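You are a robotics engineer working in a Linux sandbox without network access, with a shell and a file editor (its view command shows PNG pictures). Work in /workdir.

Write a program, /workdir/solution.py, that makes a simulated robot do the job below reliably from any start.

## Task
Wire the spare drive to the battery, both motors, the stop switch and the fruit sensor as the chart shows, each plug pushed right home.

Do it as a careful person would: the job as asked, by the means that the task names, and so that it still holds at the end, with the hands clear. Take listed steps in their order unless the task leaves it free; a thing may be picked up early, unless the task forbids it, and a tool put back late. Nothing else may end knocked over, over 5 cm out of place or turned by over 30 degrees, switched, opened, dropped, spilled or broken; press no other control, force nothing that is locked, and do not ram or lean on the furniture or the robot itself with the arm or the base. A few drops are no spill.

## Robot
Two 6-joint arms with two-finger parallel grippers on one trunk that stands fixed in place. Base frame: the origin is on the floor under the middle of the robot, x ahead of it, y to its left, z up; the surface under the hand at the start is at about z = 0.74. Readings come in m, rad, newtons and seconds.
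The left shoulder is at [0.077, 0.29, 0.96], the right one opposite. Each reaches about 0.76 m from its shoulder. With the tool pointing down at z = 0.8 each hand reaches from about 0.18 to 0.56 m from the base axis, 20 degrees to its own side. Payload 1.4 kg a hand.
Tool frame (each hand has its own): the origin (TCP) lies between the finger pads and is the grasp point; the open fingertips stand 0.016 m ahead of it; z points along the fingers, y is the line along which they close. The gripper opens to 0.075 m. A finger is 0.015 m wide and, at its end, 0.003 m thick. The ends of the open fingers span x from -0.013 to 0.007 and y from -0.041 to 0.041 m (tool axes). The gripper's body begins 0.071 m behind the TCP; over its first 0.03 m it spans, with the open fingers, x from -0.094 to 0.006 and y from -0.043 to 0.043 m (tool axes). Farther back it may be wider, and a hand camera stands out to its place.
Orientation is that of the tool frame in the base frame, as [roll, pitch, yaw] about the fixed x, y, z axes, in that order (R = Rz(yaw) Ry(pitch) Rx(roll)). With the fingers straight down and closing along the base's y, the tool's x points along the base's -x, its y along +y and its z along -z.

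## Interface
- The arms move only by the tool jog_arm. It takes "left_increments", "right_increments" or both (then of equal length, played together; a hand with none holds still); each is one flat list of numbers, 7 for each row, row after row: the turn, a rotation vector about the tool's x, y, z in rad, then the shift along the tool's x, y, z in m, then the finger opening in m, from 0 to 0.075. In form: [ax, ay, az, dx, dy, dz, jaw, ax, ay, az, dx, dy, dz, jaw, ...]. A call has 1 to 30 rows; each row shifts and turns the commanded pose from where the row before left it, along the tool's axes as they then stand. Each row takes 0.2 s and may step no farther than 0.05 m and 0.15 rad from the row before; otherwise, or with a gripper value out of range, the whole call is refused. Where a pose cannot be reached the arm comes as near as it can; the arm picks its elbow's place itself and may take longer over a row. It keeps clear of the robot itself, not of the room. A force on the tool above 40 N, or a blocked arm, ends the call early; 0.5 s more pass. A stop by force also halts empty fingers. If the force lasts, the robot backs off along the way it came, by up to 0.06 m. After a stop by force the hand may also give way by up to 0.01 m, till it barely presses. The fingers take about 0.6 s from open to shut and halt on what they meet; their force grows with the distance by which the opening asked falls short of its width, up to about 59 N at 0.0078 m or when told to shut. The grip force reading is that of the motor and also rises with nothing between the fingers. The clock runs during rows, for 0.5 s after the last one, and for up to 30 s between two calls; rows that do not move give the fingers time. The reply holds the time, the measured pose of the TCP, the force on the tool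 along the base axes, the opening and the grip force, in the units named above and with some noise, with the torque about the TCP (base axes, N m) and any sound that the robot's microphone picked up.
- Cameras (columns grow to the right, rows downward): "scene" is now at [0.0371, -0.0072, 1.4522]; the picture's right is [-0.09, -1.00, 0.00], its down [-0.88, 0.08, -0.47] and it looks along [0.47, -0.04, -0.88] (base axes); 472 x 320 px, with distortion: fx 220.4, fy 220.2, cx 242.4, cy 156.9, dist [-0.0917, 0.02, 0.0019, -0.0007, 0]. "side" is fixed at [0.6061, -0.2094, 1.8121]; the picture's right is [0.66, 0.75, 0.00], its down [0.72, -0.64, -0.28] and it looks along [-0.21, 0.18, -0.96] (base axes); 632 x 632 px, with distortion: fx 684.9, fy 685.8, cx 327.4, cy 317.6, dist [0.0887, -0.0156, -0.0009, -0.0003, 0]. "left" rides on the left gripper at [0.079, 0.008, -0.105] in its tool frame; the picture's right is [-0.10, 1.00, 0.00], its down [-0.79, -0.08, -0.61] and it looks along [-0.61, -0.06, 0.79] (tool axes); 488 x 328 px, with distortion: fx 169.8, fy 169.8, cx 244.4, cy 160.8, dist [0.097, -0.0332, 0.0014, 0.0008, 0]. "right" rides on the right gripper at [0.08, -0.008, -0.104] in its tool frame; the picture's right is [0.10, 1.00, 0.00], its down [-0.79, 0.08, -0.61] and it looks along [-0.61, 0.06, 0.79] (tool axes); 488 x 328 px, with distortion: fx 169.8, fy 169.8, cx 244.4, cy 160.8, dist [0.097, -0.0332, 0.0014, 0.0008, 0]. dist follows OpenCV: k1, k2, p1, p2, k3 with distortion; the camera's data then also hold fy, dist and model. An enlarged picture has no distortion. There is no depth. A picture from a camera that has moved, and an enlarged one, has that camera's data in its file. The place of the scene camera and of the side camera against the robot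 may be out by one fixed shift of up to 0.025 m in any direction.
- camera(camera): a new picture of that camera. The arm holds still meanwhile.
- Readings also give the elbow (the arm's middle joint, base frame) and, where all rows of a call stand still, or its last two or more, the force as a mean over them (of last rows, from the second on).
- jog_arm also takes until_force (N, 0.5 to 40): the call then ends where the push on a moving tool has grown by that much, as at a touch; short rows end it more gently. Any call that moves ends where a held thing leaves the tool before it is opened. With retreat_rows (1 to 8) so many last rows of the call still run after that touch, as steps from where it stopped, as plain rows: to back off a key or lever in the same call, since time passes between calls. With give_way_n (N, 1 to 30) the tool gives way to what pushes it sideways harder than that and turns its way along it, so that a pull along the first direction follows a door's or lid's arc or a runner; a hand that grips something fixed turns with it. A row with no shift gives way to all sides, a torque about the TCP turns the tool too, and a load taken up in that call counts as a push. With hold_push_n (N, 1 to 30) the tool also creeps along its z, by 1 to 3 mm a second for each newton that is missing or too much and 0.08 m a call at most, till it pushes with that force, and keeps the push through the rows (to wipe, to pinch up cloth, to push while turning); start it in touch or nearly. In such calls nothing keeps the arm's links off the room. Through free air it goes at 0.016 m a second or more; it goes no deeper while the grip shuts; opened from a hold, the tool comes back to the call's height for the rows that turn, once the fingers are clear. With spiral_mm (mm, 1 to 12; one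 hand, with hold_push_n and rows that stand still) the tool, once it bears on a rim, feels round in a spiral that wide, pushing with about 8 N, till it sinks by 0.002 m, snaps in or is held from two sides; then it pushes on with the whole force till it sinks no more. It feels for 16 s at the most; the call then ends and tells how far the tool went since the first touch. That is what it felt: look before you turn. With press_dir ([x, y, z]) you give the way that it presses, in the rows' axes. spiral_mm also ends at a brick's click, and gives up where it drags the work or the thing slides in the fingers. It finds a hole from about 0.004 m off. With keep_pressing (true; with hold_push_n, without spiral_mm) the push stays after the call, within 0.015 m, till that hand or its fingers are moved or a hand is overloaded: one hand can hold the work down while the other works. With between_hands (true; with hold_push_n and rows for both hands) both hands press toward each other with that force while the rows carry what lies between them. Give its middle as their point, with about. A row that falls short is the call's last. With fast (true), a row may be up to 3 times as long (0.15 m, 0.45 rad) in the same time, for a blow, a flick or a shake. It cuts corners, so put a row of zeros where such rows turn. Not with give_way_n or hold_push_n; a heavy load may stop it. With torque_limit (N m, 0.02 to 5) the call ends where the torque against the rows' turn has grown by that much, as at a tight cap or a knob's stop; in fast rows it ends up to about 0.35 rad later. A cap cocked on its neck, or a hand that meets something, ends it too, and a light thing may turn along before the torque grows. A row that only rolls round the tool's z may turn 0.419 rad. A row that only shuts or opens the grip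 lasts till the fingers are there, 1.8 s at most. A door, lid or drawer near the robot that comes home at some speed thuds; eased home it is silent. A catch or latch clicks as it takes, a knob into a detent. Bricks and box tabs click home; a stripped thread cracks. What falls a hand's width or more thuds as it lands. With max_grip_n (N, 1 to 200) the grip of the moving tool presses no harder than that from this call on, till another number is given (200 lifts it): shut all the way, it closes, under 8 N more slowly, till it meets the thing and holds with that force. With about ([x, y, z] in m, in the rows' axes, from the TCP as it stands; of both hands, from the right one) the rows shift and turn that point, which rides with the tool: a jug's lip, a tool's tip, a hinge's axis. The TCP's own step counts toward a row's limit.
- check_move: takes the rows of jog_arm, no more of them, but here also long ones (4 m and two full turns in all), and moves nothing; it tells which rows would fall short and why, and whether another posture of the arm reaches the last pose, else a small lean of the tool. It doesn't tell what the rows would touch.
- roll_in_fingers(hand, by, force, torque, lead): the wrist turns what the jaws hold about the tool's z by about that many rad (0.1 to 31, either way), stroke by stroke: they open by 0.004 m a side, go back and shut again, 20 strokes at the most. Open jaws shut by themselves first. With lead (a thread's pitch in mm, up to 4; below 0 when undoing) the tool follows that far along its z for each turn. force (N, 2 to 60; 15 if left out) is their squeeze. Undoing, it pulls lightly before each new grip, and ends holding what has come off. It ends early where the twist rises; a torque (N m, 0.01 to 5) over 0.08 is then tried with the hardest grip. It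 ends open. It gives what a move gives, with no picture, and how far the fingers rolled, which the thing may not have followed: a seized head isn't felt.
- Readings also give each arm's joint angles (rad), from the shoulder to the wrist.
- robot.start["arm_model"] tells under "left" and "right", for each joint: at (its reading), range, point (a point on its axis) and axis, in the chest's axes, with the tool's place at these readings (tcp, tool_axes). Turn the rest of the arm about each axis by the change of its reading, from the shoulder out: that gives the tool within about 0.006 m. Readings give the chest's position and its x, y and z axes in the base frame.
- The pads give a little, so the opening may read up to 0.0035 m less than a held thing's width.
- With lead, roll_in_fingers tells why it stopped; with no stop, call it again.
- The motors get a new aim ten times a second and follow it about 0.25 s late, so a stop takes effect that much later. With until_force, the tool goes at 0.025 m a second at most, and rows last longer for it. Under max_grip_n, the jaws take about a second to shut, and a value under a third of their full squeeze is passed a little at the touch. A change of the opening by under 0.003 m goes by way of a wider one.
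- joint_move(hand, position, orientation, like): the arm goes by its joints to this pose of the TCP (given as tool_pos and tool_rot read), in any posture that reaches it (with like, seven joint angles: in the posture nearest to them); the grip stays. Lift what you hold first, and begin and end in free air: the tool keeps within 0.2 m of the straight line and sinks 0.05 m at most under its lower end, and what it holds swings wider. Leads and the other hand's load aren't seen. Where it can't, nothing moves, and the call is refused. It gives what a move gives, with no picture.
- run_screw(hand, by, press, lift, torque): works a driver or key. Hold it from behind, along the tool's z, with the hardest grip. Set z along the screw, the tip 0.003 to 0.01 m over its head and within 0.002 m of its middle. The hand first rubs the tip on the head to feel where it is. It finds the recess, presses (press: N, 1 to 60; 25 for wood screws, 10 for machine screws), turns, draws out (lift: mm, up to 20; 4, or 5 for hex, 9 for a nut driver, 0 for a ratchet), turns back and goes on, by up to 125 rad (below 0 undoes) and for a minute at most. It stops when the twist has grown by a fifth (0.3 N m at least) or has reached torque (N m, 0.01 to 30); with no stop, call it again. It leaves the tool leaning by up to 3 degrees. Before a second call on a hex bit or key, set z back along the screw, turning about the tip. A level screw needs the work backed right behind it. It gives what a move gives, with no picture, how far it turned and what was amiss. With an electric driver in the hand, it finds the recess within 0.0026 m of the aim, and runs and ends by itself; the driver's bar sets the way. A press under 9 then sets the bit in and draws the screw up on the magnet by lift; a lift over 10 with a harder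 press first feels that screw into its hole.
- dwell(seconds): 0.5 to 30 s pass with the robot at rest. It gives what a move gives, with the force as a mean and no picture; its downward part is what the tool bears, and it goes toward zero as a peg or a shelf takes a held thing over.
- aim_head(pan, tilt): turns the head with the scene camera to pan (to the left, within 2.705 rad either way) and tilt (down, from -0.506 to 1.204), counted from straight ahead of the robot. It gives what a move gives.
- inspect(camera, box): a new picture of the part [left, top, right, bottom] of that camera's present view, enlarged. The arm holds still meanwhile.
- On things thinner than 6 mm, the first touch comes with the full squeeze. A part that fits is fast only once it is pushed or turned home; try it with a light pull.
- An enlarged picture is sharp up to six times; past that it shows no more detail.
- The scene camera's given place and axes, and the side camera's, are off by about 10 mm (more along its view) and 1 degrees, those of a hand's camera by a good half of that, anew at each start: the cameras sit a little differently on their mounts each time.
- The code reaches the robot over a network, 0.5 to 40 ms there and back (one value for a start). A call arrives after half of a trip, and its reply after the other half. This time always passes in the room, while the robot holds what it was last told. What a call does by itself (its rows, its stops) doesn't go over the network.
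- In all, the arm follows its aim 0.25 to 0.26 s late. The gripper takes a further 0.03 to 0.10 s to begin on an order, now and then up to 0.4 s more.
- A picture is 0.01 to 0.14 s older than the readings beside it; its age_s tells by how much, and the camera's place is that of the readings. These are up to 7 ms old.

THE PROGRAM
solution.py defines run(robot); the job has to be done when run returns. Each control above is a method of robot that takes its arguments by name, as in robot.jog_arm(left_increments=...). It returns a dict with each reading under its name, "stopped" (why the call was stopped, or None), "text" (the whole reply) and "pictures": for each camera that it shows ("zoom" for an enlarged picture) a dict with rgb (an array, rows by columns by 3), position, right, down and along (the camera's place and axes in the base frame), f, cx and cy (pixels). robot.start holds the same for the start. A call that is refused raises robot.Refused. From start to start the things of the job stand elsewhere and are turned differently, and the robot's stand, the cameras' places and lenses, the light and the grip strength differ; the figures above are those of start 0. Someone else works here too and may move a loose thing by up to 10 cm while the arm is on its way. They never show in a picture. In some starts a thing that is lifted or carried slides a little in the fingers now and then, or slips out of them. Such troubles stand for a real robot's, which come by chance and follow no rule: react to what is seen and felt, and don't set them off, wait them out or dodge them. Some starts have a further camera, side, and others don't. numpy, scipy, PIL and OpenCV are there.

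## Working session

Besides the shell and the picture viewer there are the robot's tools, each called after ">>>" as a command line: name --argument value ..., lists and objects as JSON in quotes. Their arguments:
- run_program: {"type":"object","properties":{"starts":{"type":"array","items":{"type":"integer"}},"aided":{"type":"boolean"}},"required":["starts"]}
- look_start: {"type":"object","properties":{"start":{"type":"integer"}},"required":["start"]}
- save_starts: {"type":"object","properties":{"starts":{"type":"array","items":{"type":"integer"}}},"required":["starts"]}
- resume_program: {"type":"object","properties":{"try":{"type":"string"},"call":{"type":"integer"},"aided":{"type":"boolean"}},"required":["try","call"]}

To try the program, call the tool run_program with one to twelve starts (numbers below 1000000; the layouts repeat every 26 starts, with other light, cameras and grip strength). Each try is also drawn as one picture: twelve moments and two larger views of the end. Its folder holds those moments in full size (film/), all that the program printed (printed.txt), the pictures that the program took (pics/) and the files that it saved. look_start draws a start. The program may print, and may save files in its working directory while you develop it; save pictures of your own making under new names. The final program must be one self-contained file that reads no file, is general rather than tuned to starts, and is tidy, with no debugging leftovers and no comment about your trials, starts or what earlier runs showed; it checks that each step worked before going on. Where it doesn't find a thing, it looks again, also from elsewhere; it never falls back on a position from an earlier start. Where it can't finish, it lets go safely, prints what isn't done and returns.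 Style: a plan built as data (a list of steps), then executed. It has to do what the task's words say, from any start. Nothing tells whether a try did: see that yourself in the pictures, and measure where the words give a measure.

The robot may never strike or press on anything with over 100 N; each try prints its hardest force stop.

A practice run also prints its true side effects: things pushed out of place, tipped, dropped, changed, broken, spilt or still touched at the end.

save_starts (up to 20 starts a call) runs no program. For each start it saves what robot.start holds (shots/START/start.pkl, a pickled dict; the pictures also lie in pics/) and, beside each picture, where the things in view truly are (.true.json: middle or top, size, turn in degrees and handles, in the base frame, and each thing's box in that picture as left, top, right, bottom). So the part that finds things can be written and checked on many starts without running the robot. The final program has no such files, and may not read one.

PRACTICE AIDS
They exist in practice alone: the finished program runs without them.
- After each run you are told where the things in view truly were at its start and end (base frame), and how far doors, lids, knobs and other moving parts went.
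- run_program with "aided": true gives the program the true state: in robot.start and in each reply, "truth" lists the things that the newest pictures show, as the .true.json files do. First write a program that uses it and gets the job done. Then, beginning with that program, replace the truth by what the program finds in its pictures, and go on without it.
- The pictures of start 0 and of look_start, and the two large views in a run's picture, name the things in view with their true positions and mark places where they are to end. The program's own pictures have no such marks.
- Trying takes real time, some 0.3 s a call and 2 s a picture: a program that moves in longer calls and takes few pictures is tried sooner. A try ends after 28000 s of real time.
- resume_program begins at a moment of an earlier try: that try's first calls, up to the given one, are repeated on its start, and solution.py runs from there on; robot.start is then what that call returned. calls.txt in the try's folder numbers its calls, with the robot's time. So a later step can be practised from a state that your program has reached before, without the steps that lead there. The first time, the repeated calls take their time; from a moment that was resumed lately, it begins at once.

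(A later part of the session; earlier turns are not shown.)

```bash
cd /workdir && cat src/f_survey.py src/g_plan.py
```

```text
# ---------------------------------------------------------------- the table from above

HEAD_AIMS = [(0.0, 1.05), (0.15, 1.1), (-0.15, 1.0)]
MAP_X = np.arange(TABLE_FRONT, 0.08, 0.001)
MAP_Y = np.arange(-TABLE_HALF_WIDTH, TABLE_HALF_WIDTH, 0.001)
MAP_SHAPE = len(MAP_X), len(MAP_Y)
STRIPS = np.array_split(MAP_Y, 4)
ALONG_PLUG = np.arange(-0.03, 0.0251, 0.002)
HOME_WITHIN = 0.002

# A loose plug; `covered` lists the places along it where another lead lies over it.
Plug = namedtuple("Plug", "colour pose covered")
# The loose plugs, the gap before each plug in a socket, and for each lead a map of where it lies.
Survey = namedtuple("Survey", "loose gaps leads")
# The points of a cable from above, and at each the colour of the lead that lies over it, if any.
Course = namedtuple("Course", "points under")


def seated(socket, short=0.0):
    """The pose of a plug in this socket that is `short` of home."""
    return shift(*SOCKETS[socket].place) @ shift(-PLUG_HALF[0] - short)


def sight_gap(view, camera, colours, socket):
    """How far the plug in this socket is from home, or None if there is none in it."""
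    guess = inv(camera) @ seated(socket, 0.002)
    doubt = np.array([0.25, 0.01, 0.01, 0.003, 0.0002, 0.0001])
    found = find_plug(view, colours, COLOUR_AT[socket], guess, doubt)
    if found is None:
        return None
    x, y, z = (inv(seated(socket)) @ camera @ found)[:3, 3]
    return -x if np.hypot(y, z) < 0.003 else None


def flatten(view, camera, maps, strip, height):
    """The colour maps of a strip of the table from straight above, for things at this height."""
    spots = np.stack(np.broadcast_arrays(MAP_X[:, None], strip[None], height), axis=-1)
    pixels = view.pixels(apply(inv(camera), spots))
    shown = view.shows(pixels) & (abs(strip) < TABLE_HALF_WIDTH)
    return {name: sample(image, pixels) * shown for name, image in maps.items()}


def spot_plugs(view, camera, maps, strip):
    """The plugs on this strip of the table, each with how surely it is one."""
    wider = np.arange(strip[0] - 0.02, strip[-1] + 0.02, 0.001)
    flat = flatten(view, camera, maps, wider, PLUG_HALF[2])
    headings = [turn(z=angle) for angle in np.linspace(0, 2 * np.pi, 36, endpoint=False)]
    doubt = np.array([0.2, 0.1, 0.15, 0.004, 0.002, 0.0015])
    boot = np.outer(np.arange(-0.023, -0.016, 0.002), [1, 0, 0])
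    top = np.interp(ALONG_PLUG, [-0.025, -0.017, -0.015, 0.015, 0.017], [3, 6, 9, 9, 3]) * 1e-3
    ridge = np.column_stack([ALONG_PLUG, 0 * top, top])

    def at(image, plugs, points):
        return sample(image, view.pixels(np.array([apply(plug, points) for plug in plugs])))

    found = []
    for colour in LEAD_COLOURS:
        others = other_leads(maps, colour)
        cover = cv2.GaussianBlur(flat[colour], (0, 0), 6)
        peaks = (cover > 0.4) & (cover == cv2.dilate(cover, np.ones((15, 15))))
        for row, column in sorted(zip(*np.nonzero(peaks)), key=lambda peak: -cover[peak])[:5]:
            spot = inv(camera) @ shift(MAP_X[row], wider[column], PLUG_HALF[2])
            trials = [spot @ heading @ shift(along)
                      for heading in headings for along in (-0.006, 0, 0.006)]
            fits = sum(at(image, trials, points).mean(axis=1) for image, points in [
                (maps["black"], boot), (maps[colour] + others / 2, boot - [0.011, 0, 0]),
                (2 * maps[colour] + others, corners(0, [0.011, 0.004, 0.004]))])
            plug, score = search_plug(view, maps, colour, trials[np.argmax(fits)], doubt)
            if score > 0.35:
                pin = (ALONG_PLUG > PLUG_HALF[0]) * at(maps["white"], [plug], ridge)[0]
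                covered = ALONG_PLUG[at(others, [plug], ridge)[0] - pin > 0.7]
                found.append((score, Plug(colour, camera @ plug, covered)))
    return found


def likeliest(found, gaps):
    """The surest of these finds, so that no lead has more than two plugs."""
    loose = []
    for _, plug in sorted(found, key=lambda entry: -entry[0]):
        same = [other.pose[:3, 3] for other in loose if other.colour == plug.colour]
        count = len(same) + sum(COLOUR_AT[socket] == plug.colour for socket in gaps)
        if count < 2 and all(norm(place - plug.pose[:3, 3]) > 0.015 for place in same):
            loose.append(plug)
    return loose


def trace(leads, colour, first, last):
    """A cable's course between two places, as the cheapest way over the maps of the leads."""
    shares = np.array([cv2.blur(leads[name], (2, 2))[::2, ::2] for name in LEAD_COLOURS])
    own = shares[LEAD_COLOURS.index(colour)]
    costs = 1 + 2 * (1 - own) + 15 * np.maximum(1 - shares.sum(axis=0), 0)
    cells = np.arange(own.size).reshape(own.shape)
    sources = np.tile(cells[:-1, 1:-1].ravel(), 4)
    steps = np.repeat([(0, 1), (1, -1), (1, 0), (1, 1)], len(sources) // 4, axis=0)
    targets = sources + steps @ [own.shape[1], 1]
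    weights = (costs.flat[sources] + costs.flat[targets]) * norm(steps, axis=1)
    places = np.array(list(product(MAP_X[::2], MAP_Y[::2])))
    start, end = [np.argmin(norm(places[sources] - place[:2], axis=1)) for place in (first, last)]
    graph = coo_matrix((weights, (sources, targets)), shape=(own.size, own.size))
    before = dijkstra(graph, directed=False, indices=sources[end], return_predecessors=True)[1]
    path = [sources[start]]
    while before[path[-1]] >= 0:
        path.append(before[path[-1]])
    along = shares.reshape(len(shares), -1)[:, path]
    hidden = (own.flat[path] < 0.15) & (along.max(axis=0) > 0.6)
    return Course(places[path], np.where(hidden, np.array(LEAD_COLOURS)[along.argmax(axis=0)], ""))


class Overview:
    """The head's camera, placed in the bench frame by the row of units."""

    def __init__(self, robot):
        self.camera = Camera(robot, "scene")
        for pan, tilt in HEAD_AIMS:
            robot.aim_head(pan=pan, tilt=tilt)
            whole = self.camera.look()
            guess = inv(USUAL_BENCH) @ whole.told_pose
            self.place = match_colours(whole, guess, np.array([5, 5, 20, 40, 70, 10]) * 1e-3)
            views = [self.look(corners((0, y, 0.04), [0, 0.16, 0.04])) for y in (0.26, 0, -0.28)]
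            self.place, sockets = locate_camera(views, self.place, guess, spread(0.03, 1), SOCKETS,
                                                WIDE_SEARCH)
            if len(sockets) >= 7:
                self.bench = shift(*(whole.told_pose @ inv(self.place))[:2, 3], TABLE_Z)
                self.colours = Colours(whole, self.place)
                return
        raise Setback("the row of units is not in sight")

    def look(self, points):
        return self.camera.look(apply(inv(self.place), points))

    def gap_at(self, socket, view):
        """The gap before the plug in this socket; looks closer unless it is plainly home."""
        short = sight_gap(view, self.place, self.colours, socket)
        if short is None or short > HOME_WITHIN / 2:
            view = self.look(apply(seated(socket), corners(0, 0.03)))
            short = sight_gap(view, self.place, self.colours, socket)
        return short

    def survey(self, filled):
        """Looks at the sockets that should be `filled`, and at everything on the table."""
        views = [self.look(corners((MAP_X.mean(), strip.mean(), 0.01), [0.175, 0.18, 0.01]))
                 for strip in STRIPS]
        ends = [strip[-1] for strip in STRIPS]
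        gaps = {socket: self.gap_at(socket, views[np.searchsorted(ends, SOCKETS[socket].place[1])])
                for socket in sorted(filled)}
        gaps = {socket: short for socket, short in gaps.items() if short is not None}
        found, flats = [], []
        for view, strip in zip(views, STRIPS):
            mask_standing(view, self.place, gaps)
            maps = self.colours.maps(view.rgb)
            found += spot_plugs(view, self.place, maps, strip)
            maps["white"] *= self.colours.outshines_table(view.rgb)
            flats.append(flatten(view, self.place, maps, strip, 0.003))
        leads = {name: np.clip(3 * np.hstack([flat[name] for flat in flats]) - 0.7, 0, 1)
                 for name in LEAD_COLOURS}
        return Survey(likeliest(found, gaps), gaps, leads)


def mask_standing(view, camera, gaps):
    """Hides the units and the plugs in their sockets."""
    boxes = [corners((low + high) / 2, (high - low) / 2) for low, high in zip(BOX_LOW, BOX_HIGH)]
    for points in boxes + [apply(seated(*entry), corners(0, PLUG_HALF)) for entry in gaps.items()]:
        view.mask_out(apply(inv(camera), points), 0.001)

# ---------------------------------------------------------------- choosing grasps and places

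PUSH_LEAN = np.radians(40)  # a plug gripped with this lean can be pushed into any socket
GRIP_AHEAD = 0.009  # how far a gripped plug's middle is ahead of the tool's
HOVER = 0.07
ABOVE_CABLES = 0.008  # fingertips this high over the table close over a cable
ARM_SPAN = 0.68
LANE_X = -0.115  # the middle of the strip of table where leads are laid

# Where a plug may be laid down: x, y, heading.
SPOT_X, SPOT_Y = np.arange(-0.18, -0.075, 0.01), np.arange(-0.52, 0.53, 0.02)
SPOTS = np.reshape(np.meshgrid(SPOT_X, SPOT_Y, np.radians(np.arange(-90, 91, 15))), (3, -1))

# A finger in sections from its tip up: z, x of its front edge, thickness.
FINGER_SECTIONS = np.array([(16, -6, 3), (1, -19, 5), (-20, -35, 11), (-34, -51, 17),
                            (-44, -70, 22), (-52, -94, 29), (-71, -94, 30)]) * 1e-3
FINGER_SKIN = np.array([
    (x, y, z) for z in np.arange(0.016, -0.072, -0.006)
    for front, thickness in [[np.interp(-z, -FINGER_SECTIONS[:, 0], FINGER_SECTIONS[:, k])
                              for k in (1, 2)]]
    for x in np.linspace(front, 0.007, 2 + int(-front / 0.012)) for y in (0, thickness)])
BODY_SKIN = np.array([
    *product(np.linspace(-0.094, 0.006, 7), (-0.045, 0, 0.045), (-0.071, -0.086, -0.101)),
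    *product((0.02, 0.04, 0.062, 0.08, 0.098), (-0.022, 0, 0.022), (-0.088, -0.105, -0.122))])

# A way to grip: the tool in the plug's frame, the opening, the part of the plug that the fingers
# need free, where a cable would be pinched with it, and whether it can be inserted like that.
Grasp = namedtuple("Grasp", "cost tool opening span sweep inserts")
# What a hand is to do with a plug. `spot` is where to lay it down, if only for want of better.
Move = namedtuple("Move", "cost action hand plug grasp socket spot hoist", defaults=[None] * 3)
# How far along y a lead is first drawn, where it is then lifted until it hangs free of all
# others, and where its lower plug is landed.
Hoist = namedtuple("Hoist", "draw foot landing")


def list_grasps():
    """From the plain grasp to those that are high, skewed, tipped sideways or off the middle."""
    grasps = []
    tips = [(0, 0.0045), (0, ABOVE_CABLES), *product((-12, 12, -24, 24), [0.001])]
    for skew, (roll, lowest), lean, along in product((0, -15, 15, -30, 30), tips, (40, 25, 10, 0),
                                                     (0, 0.012)):
        cost = abs(skew) / 20 + abs(roll) / 10 + (40 - lean) / 15 + 100 * along
        cost += 1.5 * (lowest == ABOVE_CABLES)
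        skew, roll, lean = np.radians([skew, roll, lean])
        opening = max(0.025 if roll else 0.028, 0.022 / np.cos(skew) + 0.018 * abs(np.tan(skew)))
        behind = GRIP_AHEAD * np.sin(lean) / np.sin(PUSH_LEAN)
        tool = turn(z=skew) @ turn(x=roll) @ hand_pose((-behind, 0, 0), 0, lean)
        ends = apply(tool, np.concatenate(on_fingers(FINGER_SKIN[:4], opening)))
        tool = shift(along, 0, lowest - PLUG_HALF[2] - ends[:, 2].min()) @ tool
        span = (along - 0.009 - 0.008 * np.tan(lean), along + 0.008)
        low = ends[ends[:, 2] - ends[:, 2].min() + lowest < ABOVE_CABLES]
        sweep = np.concatenate([low + [along + x, 0, 0] for x in (-0.016, 0, 0.016)])
        grasps.append(Grasp(cost, tool, opening, span, sweep, along == 0 and lean == PUSH_LEAN))
    return sorted(grasps, key=lambda grasp: grasp.cost)


GRASPS = list_grasps()
PLAIN = GRASPS[0]


def level(plug):
    """The plug's pose less its roll."""
    x, y, z = plug[:3, 0]
    return shift(*plug[:3, 3]) @ turn(z=np.arctan2(y, x)) @ turn(y=-np.arcsin(z))


def squared(grasp):
    """The tool in the plug's frame once the closing fingers have turned the plug square."""
    square = Rotation.align_vectors([[0, 1, 0]], [grasp.tool[:3, 1]])[0].as_matrix()
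    along = shift(np.mean(grasp.span))
    tool = along @ pose(square) @ inv(along) @ grasp.tool
    return shift(y=-tool[1, 3]) @ tool


def grasp_pose(plug, grasp):
    """The tool's pose for this grasp, with the fingertips kept off the table."""
    tool = level(plug) @ grasp.tool
    tips = apply(tool, np.concatenate(on_fingers(FINGER_SKIN[:4], grasp.opening)))
    return shift(z=max(0, 0.001 - tips[:, 2].min())) @ tool


def raised(tool, height):
    """The tool drawn up between its fingers, so that they pass nothing beside them."""
    across = tool[:3, 1]
    return shift(*height * unit_length([0, 0, 1] - across[2] * across)) @ tool


def clearance(tool, opening, plugs):
    """How near the gripper comes to the units and to the plugs at these poses."""
    points = apply(tool, np.concatenate(on_fingers(FINGER_SKIN, opening) + [BODY_SKIN]))
    outside = [np.maximum(BOX_LOW[:, None] - points, points - BOX_HIGH[:, None])]
    outside += [abs(apply(inv(plug), points)[None] + [0.003, 0, 0]) - PLUG_HALF - [0.007, 0, 0]
                for plug in plugs]
    return norm(np.maximum(np.concatenate(outside), 0), axis=-1).min()


def place_of(plug):
    return plug.pose[:3, 3]


def obstacles(survey, but):
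    return ([plug.pose for plug in survey.loose if plug is not but]
            + [seated(*entry) for entry in survey.gaps.items()])


def by_cost(moves):
    return sorted(moves, key=lambda move: move.cost)


def first_of(moves):
    return next(filter(None, moves), None)


class Planner:
    """Chooses the next move on the table as a survey shows it.

    A lead's first plug is brought to its socket by way of a hoist, so that the lead comes to lie
    on top of all others, with its second plug on the bare table toward the end of the row.
    """

    def __init__(self, hands, survey, lifted, failed):
        self.hands, self.survey, self.lifted, self.failed = hands, survey, lifted, failed
        self.anchored = {COLOUR_AT[socket] for socket in survey.gaps}
        self.distances = {colour: cv2.distanceTransform(np.uint8(lead < 0.5), cv2.DIST_L2, 3)
                          for colour, lead in survey.leads.items()}

    def loose(self, colour):
        return [plug for plug in self.survey.loose if plug.colour == colour]

    def owner(self, colour):
        """The hand on the side of the unit that this lead goes to."""
        unit = CHART[LEAD_COLOURS.index(colour)][2]
        return self.hands[int(SOCKETS[unit].place[1] < 0)]

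    def servers(self, socket):
        """The hands that can push a plug into this socket, the nearer one first."""
        hands = [hand for hand in self.hands if
                 all(hand.reaches(seated(socket, short) @ PLAIN.tool) for short in (-0.01, 0.04))]
        return sorted(hands, key=lambda hand: hand.stretch(SOCKETS[socket].place))

    def room(self, colours, places):
        """How far these places are from the leads of these colours."""
        cells = 1000 * (places[..., 1::-1] - [MAP_Y[0], MAP_X[0]])
        distances = [sample(self.distances[colour], cells) for colour in colours]
        return 0.001 * np.min([np.full(cells.shape[:-1], 1000), *distances], axis=0)

    def lifted_since(self, colour):
        """The leads that were lifted later than this one, and so may lie over it."""
        return takewhile(lambda other: other != colour, reversed(self.lifted))

    def hoisting(self, move):
        """Adds to a move how its lead is lifted clear of the others, and the cost of that.

        The lead is peeled off the table up to where another lies over it. From under a wired
        lead it is drawn out flat, or it would catch on the loop and pull that out.
        """
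        plug = move.plug
        ends = [other for other in self.loose(plug.colour) if other is not plug] or [plug]
        points, under = trace(self.survey.leads, plug.colour, place_of(plug), place_of(ends[0]))
        way = np.copysign(1, points[0, 1] - points[-1, 1])
        along = way * points[:, 1]
        free = np.sum(np.cumsum(under != "") < 2)
        foot = along[-1 if free == len(points) else max(0, free - 50)]
        for colour in self.anchored & {*under, *self.lifted_since(plug.colour)}:
            crossings = along[self.room([colour], points[None])[0] < 0.005]
            anchors = [way * SOCKETS[socket].place[1] for socket in self.survey.gaps
                       if COLOUR_AT[socket] == colour]
            if len(crossings):
                foot = max(foot, crossings.max() + 0.15, max(anchors) + 0.1)
        place = np.array([LANE_X, way * min(foot, SPOT_Y[-1]), 0])
        draw = max(0, way * place[1] - along[0])
        cost = 40 * draw + 100 * (draw > 0 and move.hand.stretch(place) > ARM_SPAN)
        return move._replace(cost=move.cost + cost, hoist=Hoist(way * draw, place, None))

    def grasp(self, hand, plug, to_insert=False):
        """The plainest grasp of this plug that the hand reaches without touching anything else."""
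        if hand.stretch(place_of(plug)) > ARM_SPAN:
            return None
        plugs = [other for other in obstacles(self.survey, plug)
                 if norm(other[:3, 3] - place_of(plug)) < 0.22]
        failed = [move.grasp for move in self.failed
                  if move.hand is hand and norm(place_of(move.plug) - place_of(plug)) < 0.01]
        others = set(LEAD_COLOURS) - {plug.colour}
        for grasp in GRASPS:
            covered = (grasp.span[0] < plug.covered) & (plug.covered < grasp.span[1])
            sweep = apply(level(plug.pose), grasp.sweep)[None]
            if (covered.any() or to_insert and not grasp.inserts
                    or any(grasp is other for other in failed)
                    or sweep.size and self.room(others, sweep).min() < 0.005):
                continue
            tool = grasp_pose(plug.pose, grasp)
            if (all(clearance(raised(tool, height), grasp.opening, plugs) > 0.0025
                    for height in (0, 0.015, 0.03, 0.05, HOVER))
                    and hand.reaches(tool) and hand.reaches(raised(tool, HOVER))):
                return grasp
        return None

    def spot(self, move, takers, near, far_end):
        """A bare place `near` another to which the move can bring its plug for one of `takers`."""
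        hand, plug = move.hand, move.plug
        x, y, heading = SPOTS
        places = np.column_stack([x, y, 0 * x + PLUG_HALF[2]])
        ways = np.column_stack([np.cos(heading), np.sin(heading), 0 * x])
        axes = places + np.multiply.outer([-0.025, -0.01, 0.005, 0.018], ways)
        free = self.room(set(LEAD_COLOURS) - {plug.colour}, axes).min(axis=0)
        costs = norm((places - near) * [10, 4, 0], axis=1) + 60 * np.maximum(0.022 - free, 0)
        costs += 10 * np.maximum(TABLE_FRONT + 0.06 - (x - 0.08 * ways[:, 0]), 0)
        costs -= 0.4 * (unit_length(places - far_end) * ways).sum(axis=1)
        if plug.colour in self.anchored:
            costs[norm(places - 0.06 * ways - far_end, axis=1) > CABLE_LENGTH - 0.08] = np.inf
            costs[norm(places - place_of(plug), axis=1) < 0.04] = np.inf
        plugs = obstacles(self.survey, plug)
        for index in np.argsort(costs)[:np.isfinite(costs).sum()]:
            spot = shift(*places[index]) @ turn(z=heading[index])
            able = [taker for taker in takers if taker.stretch(places[index]) < ARM_SPAN]
            if (able and hand.stretch(places[index]) < ARM_SPAN
                    and clearance(spot @ PLAIN.tool, 0.04, plugs) > 0.008
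                    and clearance(spot @ squared(move.grasp), 0.03, plugs) > 0.005
                    and hand.reaches(spot @ squared(move.grasp))
                    and any(all(taker.reaches(spot @ turn(z=skew) @ PLAIN.tool)
                                for skew in (-0.15, 0.15)) for taker in able)):
                return spot
        return None

    def lane(self, move, held_y, way):
        """Where a hoisted lead is best laid: the place of the held plug, about at `held_y`, and
        that of the hanging one, which lies toward greater y if `way` is 1."""
        held = np.array(list(product(SPOT_X, held_y + np.arange(-0.06, 0.07, 0.02), SPOT_X[3:])))
        hanging = np.column_stack([held[:, 2], held[:, 1] + way * LEAD_LENGTH])
        lines = np.linspace(held[:, :2], hanging, 48, axis=1)
        others = set(LEAD_COLOURS) - {move.plug.colour}
        crowding = np.maximum(0.03 - self.room(others - self.anchored, lines), 0)
        costs = 300 * crowding.mean(axis=1) + abs(held[:, 1] - held_y)
        costs += 30 * np.maximum(0.03 - self.room(others, lines[:, [0, -1]]), 0).sum(axis=1)
        costs += 20 * np.maximum(abs(lines[:, [0, -1], 0] - LANE_X) - 0.04, 0).sum(axis=1)
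        costs += 100 * np.maximum(abs(lines[..., 1]).max(axis=1) - SPOT_Y[-1], 0)
        costs += [100 * max(move.hand.stretch([*place, 0]) - HOIST_SPAN, 0) for place in hanging]
        return np.c_[lines[np.argmin(costs), [0, -1]], np.zeros(2)]

    def landing(self, move):
        """A bare place for a hoisted lead's lower plug, out along the row from its socket."""
        hand = move.hand
        aim = [LANE_X, SOCKETS[move.socket].place[1] + 0.43 * hand.sign, 0]
        places = np.array([place for place in product(SPOT_X[3:], SPOT_Y, [0])
                           if hand.stretch(place) < HOIST_SPAN])
        free = self.room(set(LEAD_COLOURS) - {move.plug.colour}, places[None])[0]
        return places[np.argmin(norm(places - aim, axis=1) + 4 * np.maximum(0.04 - free, 0))]

    def grips(self, colour):
        """The moves that take up this lead to lay it down."""
        return [Move(3 + grasp.cost + 6 * (hand is not self.owner(colour)), "lay_down", hand, plug,
                     grasp) for hand in self.hands for plug in self.loose(colour)
                for grasp in [self.grasp(hand, plug)] if grasp]

    def insertions(self, hands, colour, socket):
        """The moves by which one of these hands inserts a loose plug of this lead."""
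        return [Move(grasp.cost + rank, "insert", hand, plug, grasp, socket)
                for rank, hand in enumerate(hands) for plug in self.loose(colour)
                for grasp in [self.grasp(hand, plug, to_insert=True)] if grasp]

    def placing(self, move):
        """Adds to a hoist where its lead is to lie; None if there is no place for it."""
        owner = self.owner(move.plug.colour)
        if move.socket:
            near, landing = [LANE_X, SOCKETS[move.socket].place[1], 0], self.landing(move)
        else:
            held_y = 0.48 * owner.sign if move.hand is owner else -owner.bench[1, 3] / 2
            near, landing = self.lane(move, held_y, -owner.sign)
            landing[1] = np.clip(landing[1] - 0.06 * owner.sign, *SPOT_Y[[0, -1]])  # draws it taut
        move = move._replace(spot=self.spot(move, [owner], near, landing),
                             hoist=move.hoist._replace(landing=landing))
        return move if move.socket or move.spot is not None else None

    def best_hoist(self, moves):
        return first_of(map(self.placing, by_cost(map(self.hoisting, moves))))

    def clearing(self, colour):
        """The move that takes away the loose lead which lies nearest to the plugs of this one."""
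        places = np.array([[place_of(plug) for plug in self.loose(colour)]])
        others = [other for other in LEAD_COLOURS if places.size and other != colour
                  and other not in self.anchored]
        others.sort(key=lambda other: self.room([other], places).min())
        return first_of(self.best_hoist(self.grips(other)) for other in others)

    def fetching(self, colour, port, unit):
        """The next move that brings a plug of this lead beyond its unit, where no loop will lie."""
        owner = self.owner(colour)
        if colour in self.anchored or any(
                owner.sign * (place_of(plug) - SOCKETS[unit].place)[1] > 0
                and self.grasp(owner, plug) for plug in self.loose(colour)):
            return None
        return self.best_hoist(self.grips(colour)) or self.clearing(colour)

    def first_plug(self, colour, port, unit):
        owner = self.owner(colour)
        socket = port if owner in self.servers(port) else unit
        return self.best_hoist(self.insertions([owner], colour, socket) + self.grips(colour))

    def second_plug(self, colour, filled, socket):
        takers, anchor = self.servers(socket), seated(filled, 0.025)[:3, 3]
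        near = [LANE_X, SOCKETS[socket].place[1], 0]
        for move in by_cost(self.insertions(takers, colour, socket)) or by_cost(self.grips(colour)):
            spot = self.spot(move, takers, near, anchor)
            if move.socket or spot is not None:
                return move._replace(spot=spot)
        return None

    def wiring(self, colour, port, unit):
        """The next move for a line of the chart, or None if it is wired or no move is possible."""
        gaps = self.survey.gaps
        for socket in port, unit:
            if gaps.get(socket, 0) > HOME_WITHIN:
                plug = Plug(colour, seated(socket, gaps[socket]), np.zeros(0))
                return first_of(Move(0, "press_home", hand, plug, PLAIN, socket)
                             for hand in self.servers(socket))
        if colour not in self.anchored:
            return self.first_plug(colour, port, unit) or self.clearing(colour)
        filled, socket = (port, unit) if port in gaps else (unit, port)
        if socket in gaps:
            return None
        return self.second_plug(colour, filled, socket) or self.clearing(colour)
```

```bash
cd /workdir && cat src/h_work.py devrun.py
```

```text
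# ---------------------------------------------------------------- handling plugs

CARRY_HEIGHT = 0.075
PIN_LENGTH = PIN_TIP - PLUG_HALF[0]
ENTERING_FORCES = (3, 5, 7, 8, 8)
SEATING_FORCES = (14, 18, 23)


def grip_width(roll):
    """The opening read with a plug that stands in the fingers rolled by so much."""
    return 0.0145 * (abs(np.cos(roll)) + abs(np.sin(roll))) + 0.0006


class Worker:
    """Carries out one move. `held` is the plug's pose in the tool's frame."""

    def __init__(self, move, free_sockets):
        self.move, self.hand, self.free_sockets = move, move.hand, free_sockets
        self.colour = move.plug.colour
        self.held = None

    def take(self):
        """Comes down on the plug, looking at it anew on the way, and grips it."""
        hand, plug, grasp = self.hand, self.move.plug.pose, self.move.grasp
        hand.jaw = grasp.opening
        hand.come_to(raised(grasp_pose(plug, grasp), HOVER))
        doubt = np.array([0.2, 0.1, 0.12, 0.007, 0.007, 0.003])
        for height, within in ((0.03, 0.004), (0.016, 0.002), (0, 0.0015)):
            plug = hand.sight_plug(self.colour, plug, doubt)
            if plug is None:
                raise Setback(f"the {self.colour} plug is not where it was seen")
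            doubt = np.array([0.1, 0.05, 0.05, 0.003, 0.002, 0.002])
            hand.settle(raised(grasp_pose(plug, grasp), height), within)
        hand.grip(0)
        roll = (gap(hand.tool @ inv(squared(grasp)), plug)[0] + np.pi / 4) % (np.pi / 2) - np.pi / 4
        width = hand.read("grip_width")
        if not 0.013 < width < grip_width(abs(roll) + 0.05) + 0.0015:
            raise Setback(f"the fingers did not shut on the {self.colour} plug alone")
        self.held = inv(squared(grasp)) @ turn(x=roll if width > grip_width(0.1) else 0)

    def check_hold(self, doubt=spread(0.05, 0.003)):
        """Sees how the plug sits in the fingers now."""
        hand = self.hand
        for scale in (1, 3) if hand.read("grip_width") > 0.012 else ():
            plug = hand.sight_plug(self.colour, hand.tool @ self.held, scale * doubt)
            if plug is not None:
                self.held = inv(hand.tool) @ plug
                return
        raise Setback(f"the {self.colour} plug is not properly in the fingers")

    def tool_for(self, plug):
        """The tool's pose, with its fingers side by side, that puts the plug in line with this."""
        axis = self.held[:3, 0]
        up = unit_length(np.cross(axis, [0, 1, 0]))
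        return plug @ inv(pose(np.column_stack([axis, np.cross(up, axis), up]), self.held[:3, 3]))

    def carry(self, goal):
        """Draws the plug out from under what lies on it, lifts it and brings it to this pose."""
        hand, path = self.hand, []
        plug = level(hand.tool @ self.held)
        if (self.move.plug.covered > 0).any():
            path.append(shift(*-0.03 * plug[:3, 0]) @ raised(hand.tool, 0.003))
        path.append(raised(path[-1] if path else hand.tool, 0.02))
        x, y, _ = apply(path[-1] @ self.held, [-0.025, 0, 0])
        lifted = pose(plug[:3, :3], (np.clip(x, -0.14, CLEAR_OF_ROW), y, CARRY_HEIGHT))
        hand.move(*path, self.tool_for(lifted))
        if self.move.hoist:
            self.hoist(*self.move.hoist, self.tool_for(goal))
        else:
            hand.move(self.tool_for(goal))

    def hoist(self, draw, foot, landing, goal):
        """Lifts the whole lead, lands its lower plug and pays the cable out in an arc."""
        hand = self.hand
        hand.move(shift(y=draw) @ hand.tool, self.aloft(foot), self.aloft(landing), rest=10)
        touchdown = shift(z=LEAD_LENGTH + 0.02 - HOIST_HEIGHT) @ self.aloft(landing)
        hand.move(touchdown, shift(z=0.07) @ touchdown @ nudge(gap(touchdown, goal) / 2), goal)

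    def aloft(self, place):
        """The tool's pose at which the lead hangs free over this place."""
        tool = self.hand.aloft(place)
        return shift(*(tool[:3, 3] - apply(tool @ self.held, [-0.09, 0, 0]))[:2]) @ tool

    def set_down(self, spot):
        self.hand.move(self.tool_for(pose(spot[:3, :3], (*spot[:2, 3], CARRY_HEIGHT))))
        self.hand.settle(self.tool_for(shift(z=0.002) @ spot), 0.003)
        self.let_go()

    def let_go(self):
        hand = self.hand
        hand.relax()
        hand.grip(hand.jaw or max(PLAIN.opening, hand.read("grip_width") + 0.01))
        self.held = None
        hand.move(raised(hand.tool, 0.03))

    def give_up(self):
        """Lets go of the plug safely: in its socket, at its spot, or else on the table below."""
        hand = self.hand
        hand.relax()
        if self.held is not None and hand.read("grip_width") > 0.012 and not self.is_in():
            plug = level(hand.tool @ self.held)
            x, y, _ = plug[:3, 3]
            below = pose(plug[:3, :3], (min(x, CLEAR_OF_ROW), y, PLUG_HALF[2]))
            for spot in (self.move.spot, below)[self.move.spot is None:]:
                with suppress(Setback):
                    hand.relax()
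                    hand.move(shift(min(0, CLEAR_OF_ROW - x)) @ hand.tool)
                    return self.set_down(spot)
        self.let_go()

    def pin(self):
        """How deep the pin's tip is in the socket, and how far from its middle in y and z."""
        tip = apply(self.hand.tool @ self.held, [PIN_TIP, 0, 0]) - SOCKETS[self.move.socket].place
        return tip[0], tip[1:]

    def is_in(self):
        return self.move.socket is not None and self.pin()[0] > PIN_LENGTH / 2

    def at_depth(self, depth):
        return self.tool_for(seated(self.move.socket, PIN_LENGTH - depth))

    def face_socket(self, doubt, reaches):
        """Makes sure where the hand is before the socket."""
        views = self.hand.look_at_row()
        self.hand.drift = np.eye(4)
        self.hand.take_bearings(views, self.free_sockets, doubt, reaches)

    def sight_pin(self):
        self.hand.take_bearings([self.hand.look()], self.free_sockets, spread(0.008, 0.002))
        return self.pin()

    def push(self, depth, force, **options):
        """Draws the pin to this depth and adds a force to it, given in the bench's axes."""
        hand = self.hand
        angles = hand.solve(self.at_depth(depth), hand.angles)[0]
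        hand.press(angles, apply(self.held, [PIN_TIP, 0, 0]), force @ hand.tool[:3, :3], **options)

    def creep_up(self):
        """Brings the pin up to the socket in short steps, so that no joint has to turn back."""
        for depth in (-0.018, -0.012, -0.007):
            self.hand.move(self.at_depth(depth))
        self.check_hold()
        depth, aside = self.sight_pin()
        for _ in range(10):
            ahead = min(depth + 0.003, 0.002) if norm(aside) < 0.002 else min(depth, -0.001)
            self.hand.move(self.at_depth(ahead))
            depth, aside = self.pin()
            if depth > 0.0005 and norm(aside) < 0.0025:
                return

    def enter(self):
        """Presses the pin lightly into the socket's mouth; tells whether it has gone in."""
        depth, aside = self.sight_pin()
        for force in ENTERING_FORCES:
            if norm(aside) > 0.0045:
                break
            inward = -0.6 * aside / max(norm(aside), 0.0015)
            self.push(max(depth, 0) + 0.003, force * np.r_[1, inward])
            depth, aside = self.sight_pin()
            if depth > 0.0028 and norm(aside) < 0.001 or depth > 0.004 and norm(aside) < 0.0025:
                return True
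        return False

    def seat(self):
        """Pushes the plug home, harder each time until it snaps in or is seen to be there."""
        way = [float(part) for part in self.held[:3, 0]]
        for force in SEATING_FORCES:
            with suppress(Setback):
                self.push(PIN_LENGTH, np.array([11, 0, 0]), rest=8, hold_push_n=force,
                          press_dir=way, keep_pressing=True)
            if "snap" in self.hand.reply["text"]:
                return True
            self.hand.relax()
            self.check_hold()
            if self.sight_pin()[0] > PIN_LENGTH - 0.001:
                break
        return self.is_in()

    def insert(self):
        hand, socket = self.hand, self.move.socket
        self.carry(shift(CLEAR_OF_ROW, SOCKETS[socket].place[1], CARRY_HEIGHT))
        self.check_hold(np.array([0.12, 0.12, 0.05, 0.004, 0.002, 0.003]))
        home = self.at_depth(PIN_LENGTH)
        if clearance(home, 0.016, []) < 0.001 or not hand.reaches(home):
            raise Setback(f"the {self.colour} plug sits askew in the fingers")
        for search in [(spread(0.02, 0.005), NEAR_SEARCH), (spread(0.03, 0.01), WIDE_SEARCH)] * 2:
            hand.move(self.at_depth(-0.025))
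            self.face_socket(*search)
            self.creep_up()
            if self.enter() and self.seat():
                return self.let_go()
            hand.relax()
        raise Setback(f"the {self.colour} plug does not enter the {socket}")

    def press_home(self):
        self.check_hold()
        self.face_socket(spread(0.02, 0.005), NEAR_SEARCH)
        self.seat()
        self.let_go()

    def lay_down(self):
        self.carry(shift(z=CARRY_HEIGHT - PLUG_HALF[2]) @ self.move.spot)
        self.set_down(self.move.spot)


# ---------------------------------------------------------------- the job

MOVES_PER_LEAD = 10


class Job:
    """The steps of the plan. `tried` holds the sockets that a plug has been brought to."""

    def __init__(self, robot):
        self.robot = robot
        self.hands = [Hand(robot, "left"), Hand(robot, "right")]
        self.overview, self.survey = None, None
        self.tried, self.lifted, self.failed = set(), [], []

    def find_bench(self):
        for hand in self.hands:
            hand.park()
        self.overview = Overview(self.robot)

    def calibrate(self):
        for hand in self.hands:
            hand.calibrate(self.overview.bench)
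            hand.park()

    def planner(self):
        self.survey = self.survey or self.overview.survey(self.tried)
        return Planner(self.hands, self.survey, self.lifted, self.failed)

    def work_on(self, next_move, line):
        for _ in range(MOVES_PER_LEAD):
            move = next_move(self.planner(), *line)
            if move is None:
                return
            self.perform(move)

    def fetch(self, *line):
        self.work_on(Planner.fetching, line)

    def wire(self, *line):
        self.work_on(Planner.wiring, line)

    def perform(self, move):
        """Carries out a move and parks the hand."""
        worker = Worker(move, set(SOCKETS) - set(self.survey.gaps))
        self.survey = None
        if move.action == "insert":
            self.tried.add(move.socket)
        try:
            worker.take()
            self.lifted.append(move.plug.colour)
            getattr(worker, move.action)()
        except Setback as setback:
            print(f"Trying again: {setback}.")
            self.failed.append(move)
            with suppress(Setback):
                worker.give_up()
        move.hand.park()

    def report(self):
        gaps = self.planner().survey.gaps
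        undone = [socket for socket in SOCKETS if gaps.get(socket, 1) > HOME_WITHIN]
        print(f"Not done: no plug is home in the {', '.join(undone)}." if undone else
              "All ten plugs are home.")


PLAN = [("find_bench",), ("calibrate",),
        *[("wire", *line) for line in CHART[:2]],
        *[("fetch", *line) for line in CHART[3:]],
        *[("wire", *line) for line in CHART[2:] + CHART],
        ("report",)]


def run(robot):
    job = Job(robot)
    try:
        for name, *arguments in PLAN:
            getattr(job, name)(*arguments)
    except Setback as setback:
        print(f"Not done: the wiring is unfinished, as {setback}.")

# ======== dev logging
import pickle,time,traceback,builtins
np.set_printoptions(precision=4, suppress=True, linewidth=170)
LOG=[];TXT=[];T0=time.process_time();CUR={}
def say(*a): TXT.append(' '.join(str(x) for x in a))
def print(*a): say('PRINT',*a);CUR.setdefault('p',[]).append(' '.join(str(x) for x in a)[:70])
def six(P): g=gap(np.eye(4),P);return np.r_[np.degrees(g[:3]),g[3:]*1e3].round(1)
def pk(v): return dict(jpg=cv2.imencode('.jpg',v.rgb.astype(np.uint8)[...,::-1],[1,97,cv2.IMWRITE_JPEG_SAMPLING_FACTOR,cv2.IMWRITE_JPEG_SAMPLING_FACTOR_444])[1],f=v.f,centre=v.centre,blind=cv2.imencode('.png',v.blind)[1])
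def wrap(owner,name,after=None,before=None):
    f=owner[name] if isinstance(owner,dict) else getattr(owner,name)
    def g(*a,**k):
        if before: before(*a,**k)
        r=f(*a,**k)
        if after: after(r,*a,**k)
        return r
    if isinstance(owner,dict): owner[name]=g
    else: setattr(owner,name,g)
GL=globals()
def _sp(r,*a): CUR['score']=max(CUR.get('score',-1),r[1])
def _fp(r,*a):
    if r[1]>CUR.get('share',0): CUR['share']=r[1];CUR['fit']=r[0]
wrap(GL,'search_plug',_sp);wrap(GL,'fit_plug',_fp)
def _find(r,view,colours,colour,guess,doubt):
    LOG.append(dict(k='plug',n=len(TXT),colour=colour,guess=guess,doubt=doubt,found=r,fit=CUR.get('fit'),score=CUR['score'],share=CUR.get('share'),tint=colours.tint,**pk(view)))
    if r is None or CUR['score']<.45 or CUR['share']<.7: say('    weak find',len(LOG)-1,colour,'%.2f %.2f'%(CUR['score'],CUR.get('share',0)),r is not None)
wrap(GL,'find_plug',_find,lambda *a:CUR.update(score=-1,share=0))
def _loc(r,views,camera,prior,doubt,names,reaches):
    CUR['ns']=len(r[1])
    if CUR.get('rows'): LOG.append(dict(k='row',n=len(TXT),views=[pk(v) for v in views],guess=prior,doubt=doubt,names=set(names),found=r[0],sockets=r[1]))
wrap(GL,'locate_camera',_loc)
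def _cal(r,h,b):
    say('cal',h.side,len(h.fixes),np.degrees(h.errors[:9]).round(1),(h.errors[9:12]*1e3).round(1),h.errors[12:]);CUR['rows']=h.side=='right'
wrap(Hand,'calibrate',_cal)
def _take(h,reply):
    CUR['t']=reply.get('time_s',0)
    for l in reply.get('text','').split('\n'):
        if any(w in l for w in('sound','heard','click','thud','stopped','out of reach')): say('   TEXT',l)
wrap(Arm,'take_in',before=_take)
def _sur(r,ov,filled):
    say('survey t=%.0f cpu=%.0f'%(CUR['t'],time.process_time()-T0),[round(float(v)*1e3,1) for v in r.gaps.values()],set(filled)-set(r.gaps) or '',len(r.loose),'MISSING' if len(r.loose)+len(r.gaps)<10 else '')
    LOG.append(dict(k='survey',n=len(TXT),loose=[tuple(p) for p in r.loose],gaps=r.gaps,place=ov.place,tint=ov.colours.tint,views=CUR.pop('tiles'),leads={k:cv2.imencode('.png',(v*255).astype(np.uint8))[1] for k,v in r.leads.items()}))
wrap(Overview,'survey',_sur)
wrap(GL,'spot_plugs',before=lambda view,camera,maps,strip:CUR.setdefault('tiles',[]).append(pk(view)))
def _perf(job,m):
    LOG.append(dict(k='hands',bench=job.hands[0].rough_bench,errors=[h.errors for h in job.hands]))
    say('MOVE call',CUR.get('calls'),m.action,m.hand.side,m.plug.colour,six(m.plug.pose).round().astype(int),'cov',(m.plug.covered*1e3).round().astype(int),'grasp %.1f'%m.grasp.cost,'->',m.socket,None if m.spot is None else six(m.spot)[2:5].round().astype(int),m.hoist and (np.r_[m.hoist.draw,m.hoist.foot[1],m.hoist.landing[:2]]*1e3).round().astype(int));CUR['moves']=CUR.get('moves','')+(m.plug.colour[0].upper() if m.action=='insert' else m.plug.colour[0])
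wrap(Job,'perform',before=_perf)
wrap(Hand,'sight_plug',lambda r,h,c,g,d:CUR.get('taking') and r is not None and say('   plug',six(r),'tool z %.1f'%(h.tool[2,3]*1e3)))
wrap(Worker,'take',lambda r,w,*a:(CUR.update(taking=0),say('   gripped',w.hand.read('grip_width'),six(w.hand.tool)[3:])),lambda *a:CUR.update(taking=1))
def _pin(w): d,a=w.pin();return (np.r_[d,a]*1e3).round(1)
wrap(Worker,'sight_pin',lambda r,w:say('   pin',CUR['pre'],'->',_pin(w),'F',w.hand.read('ft_force'),CUR['ns']),lambda w:CUR.update(pre=_pin(w)))
wrap(Worker,'face_socket',lambda r,w,*a:say('   pin face',CUR['pre'],'->',_pin(w),CUR['ns']),lambda w,*a:CUR.update(pre=_pin(w)))
wrap(Worker,'check_hold',lambda r,w,*a:say('   pin held',six(w.held@PLAIN.tool)))
wrap(Worker,'creep_up',lambda r,w:say('   pin creep',CUR.pop('steps')),lambda w:CUR.update(steps=[],w=w))
wrap(Hand,'move',lambda r,h,*a,**k:'steps' in CUR and CUR['steps'].append(_pin(CUR['w']).tolist()))
wrap(Worker,'push',before=lambda w,d,f,**k:say('   push',f.round(1),k.get('hold_push_n','')))
wrap(Worker,'enter',lambda r,w:r or say('   NO ENTRY'))
wrap(Worker,'let_go',before=lambda w:CUR.update(taking=0))
wrap(Worker,'give_up',before=lambda w:CUR.pop('steps',0))
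wrap(Arm,'relax',lambda r,h:norm(h.read('ft_force'))>4 and say('   relaxed',h.read('ft_force')))
PLAYS=[]
def _play(h,commands,rest,**k): PLAYS.append([len(TXT),CUR.get('calls'),h.side,h.motors.copy(),h.lead.copy(),np.array(commands),k])
def _played(h,reply): PLAYS and PLAYS[-1].append((reply[h.side+'_joint angles'],reply[h.side+'_ft_force'],reply[h.side+'_moment'],reply[h.side+'_grip_width'],reply.get('text','')[:200] if 'short' in reply.get('text','') else ''))
wrap(Arm,'play',before=_play);wrap(Arm,'take_in',before=_played)
wrap(Hand,'grip',lambda r,h,o:o==0 and say('   width',h.read('grip_width')))
def _aloft(r,h,*a,**k):
    if k.get('rest')==10:
        say('   aloft F',h.read('ft_force'))
        if SNAP: LOG.append(dict(k='snap',n=len(TXT),jpg=cv2.imencode('.jpg',h.robot.camera(camera='scene')['pictures']['scene']['rgb'][...,::-1])[1]))
SNAP=1
wrap(Hand,'move',_aloft)
def _limit(job,m):
    if CUR.get('calls',0)>950: raise Setback('dev limit')
wrap(Job,'perform',before=_limit)
_run=run
class Counted:
    def __init__(s,r): s.r=r
    def __getattr__(s,n):
        f=getattr(s.r,n)
        if not callable(f) or n=='Refused': return f
        def g(**k): CUR['calls']=CUR.get('calls',0)+1;return f(**k)
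        return g
def run(robot):
    try: _run(Counted(robot))
    except Exception: say(traceback.format_exc());builtins.print(traceback.format_exc()[-600:])
    LOG.append(dict(k='plays',plays=PLAYS));LOG.append(dict(k='start',start={k:v for k,v in robot.start.items() if k!='pictures'}))
    pickle.dump(LOG,open('log.pkl','wb'));open('log.txt','w').write('\n'.join('%d %s'%x for x in enumerate(TXT)))
    builtins.print('moves',CUR.get('moves'),'cpu %.0f'%(time.process_time()-T0),'calls',CUR.get('calls'),[p.replace('Trying again: the ','')[:45] for p in CUR.get('p',[])][-7:])
```

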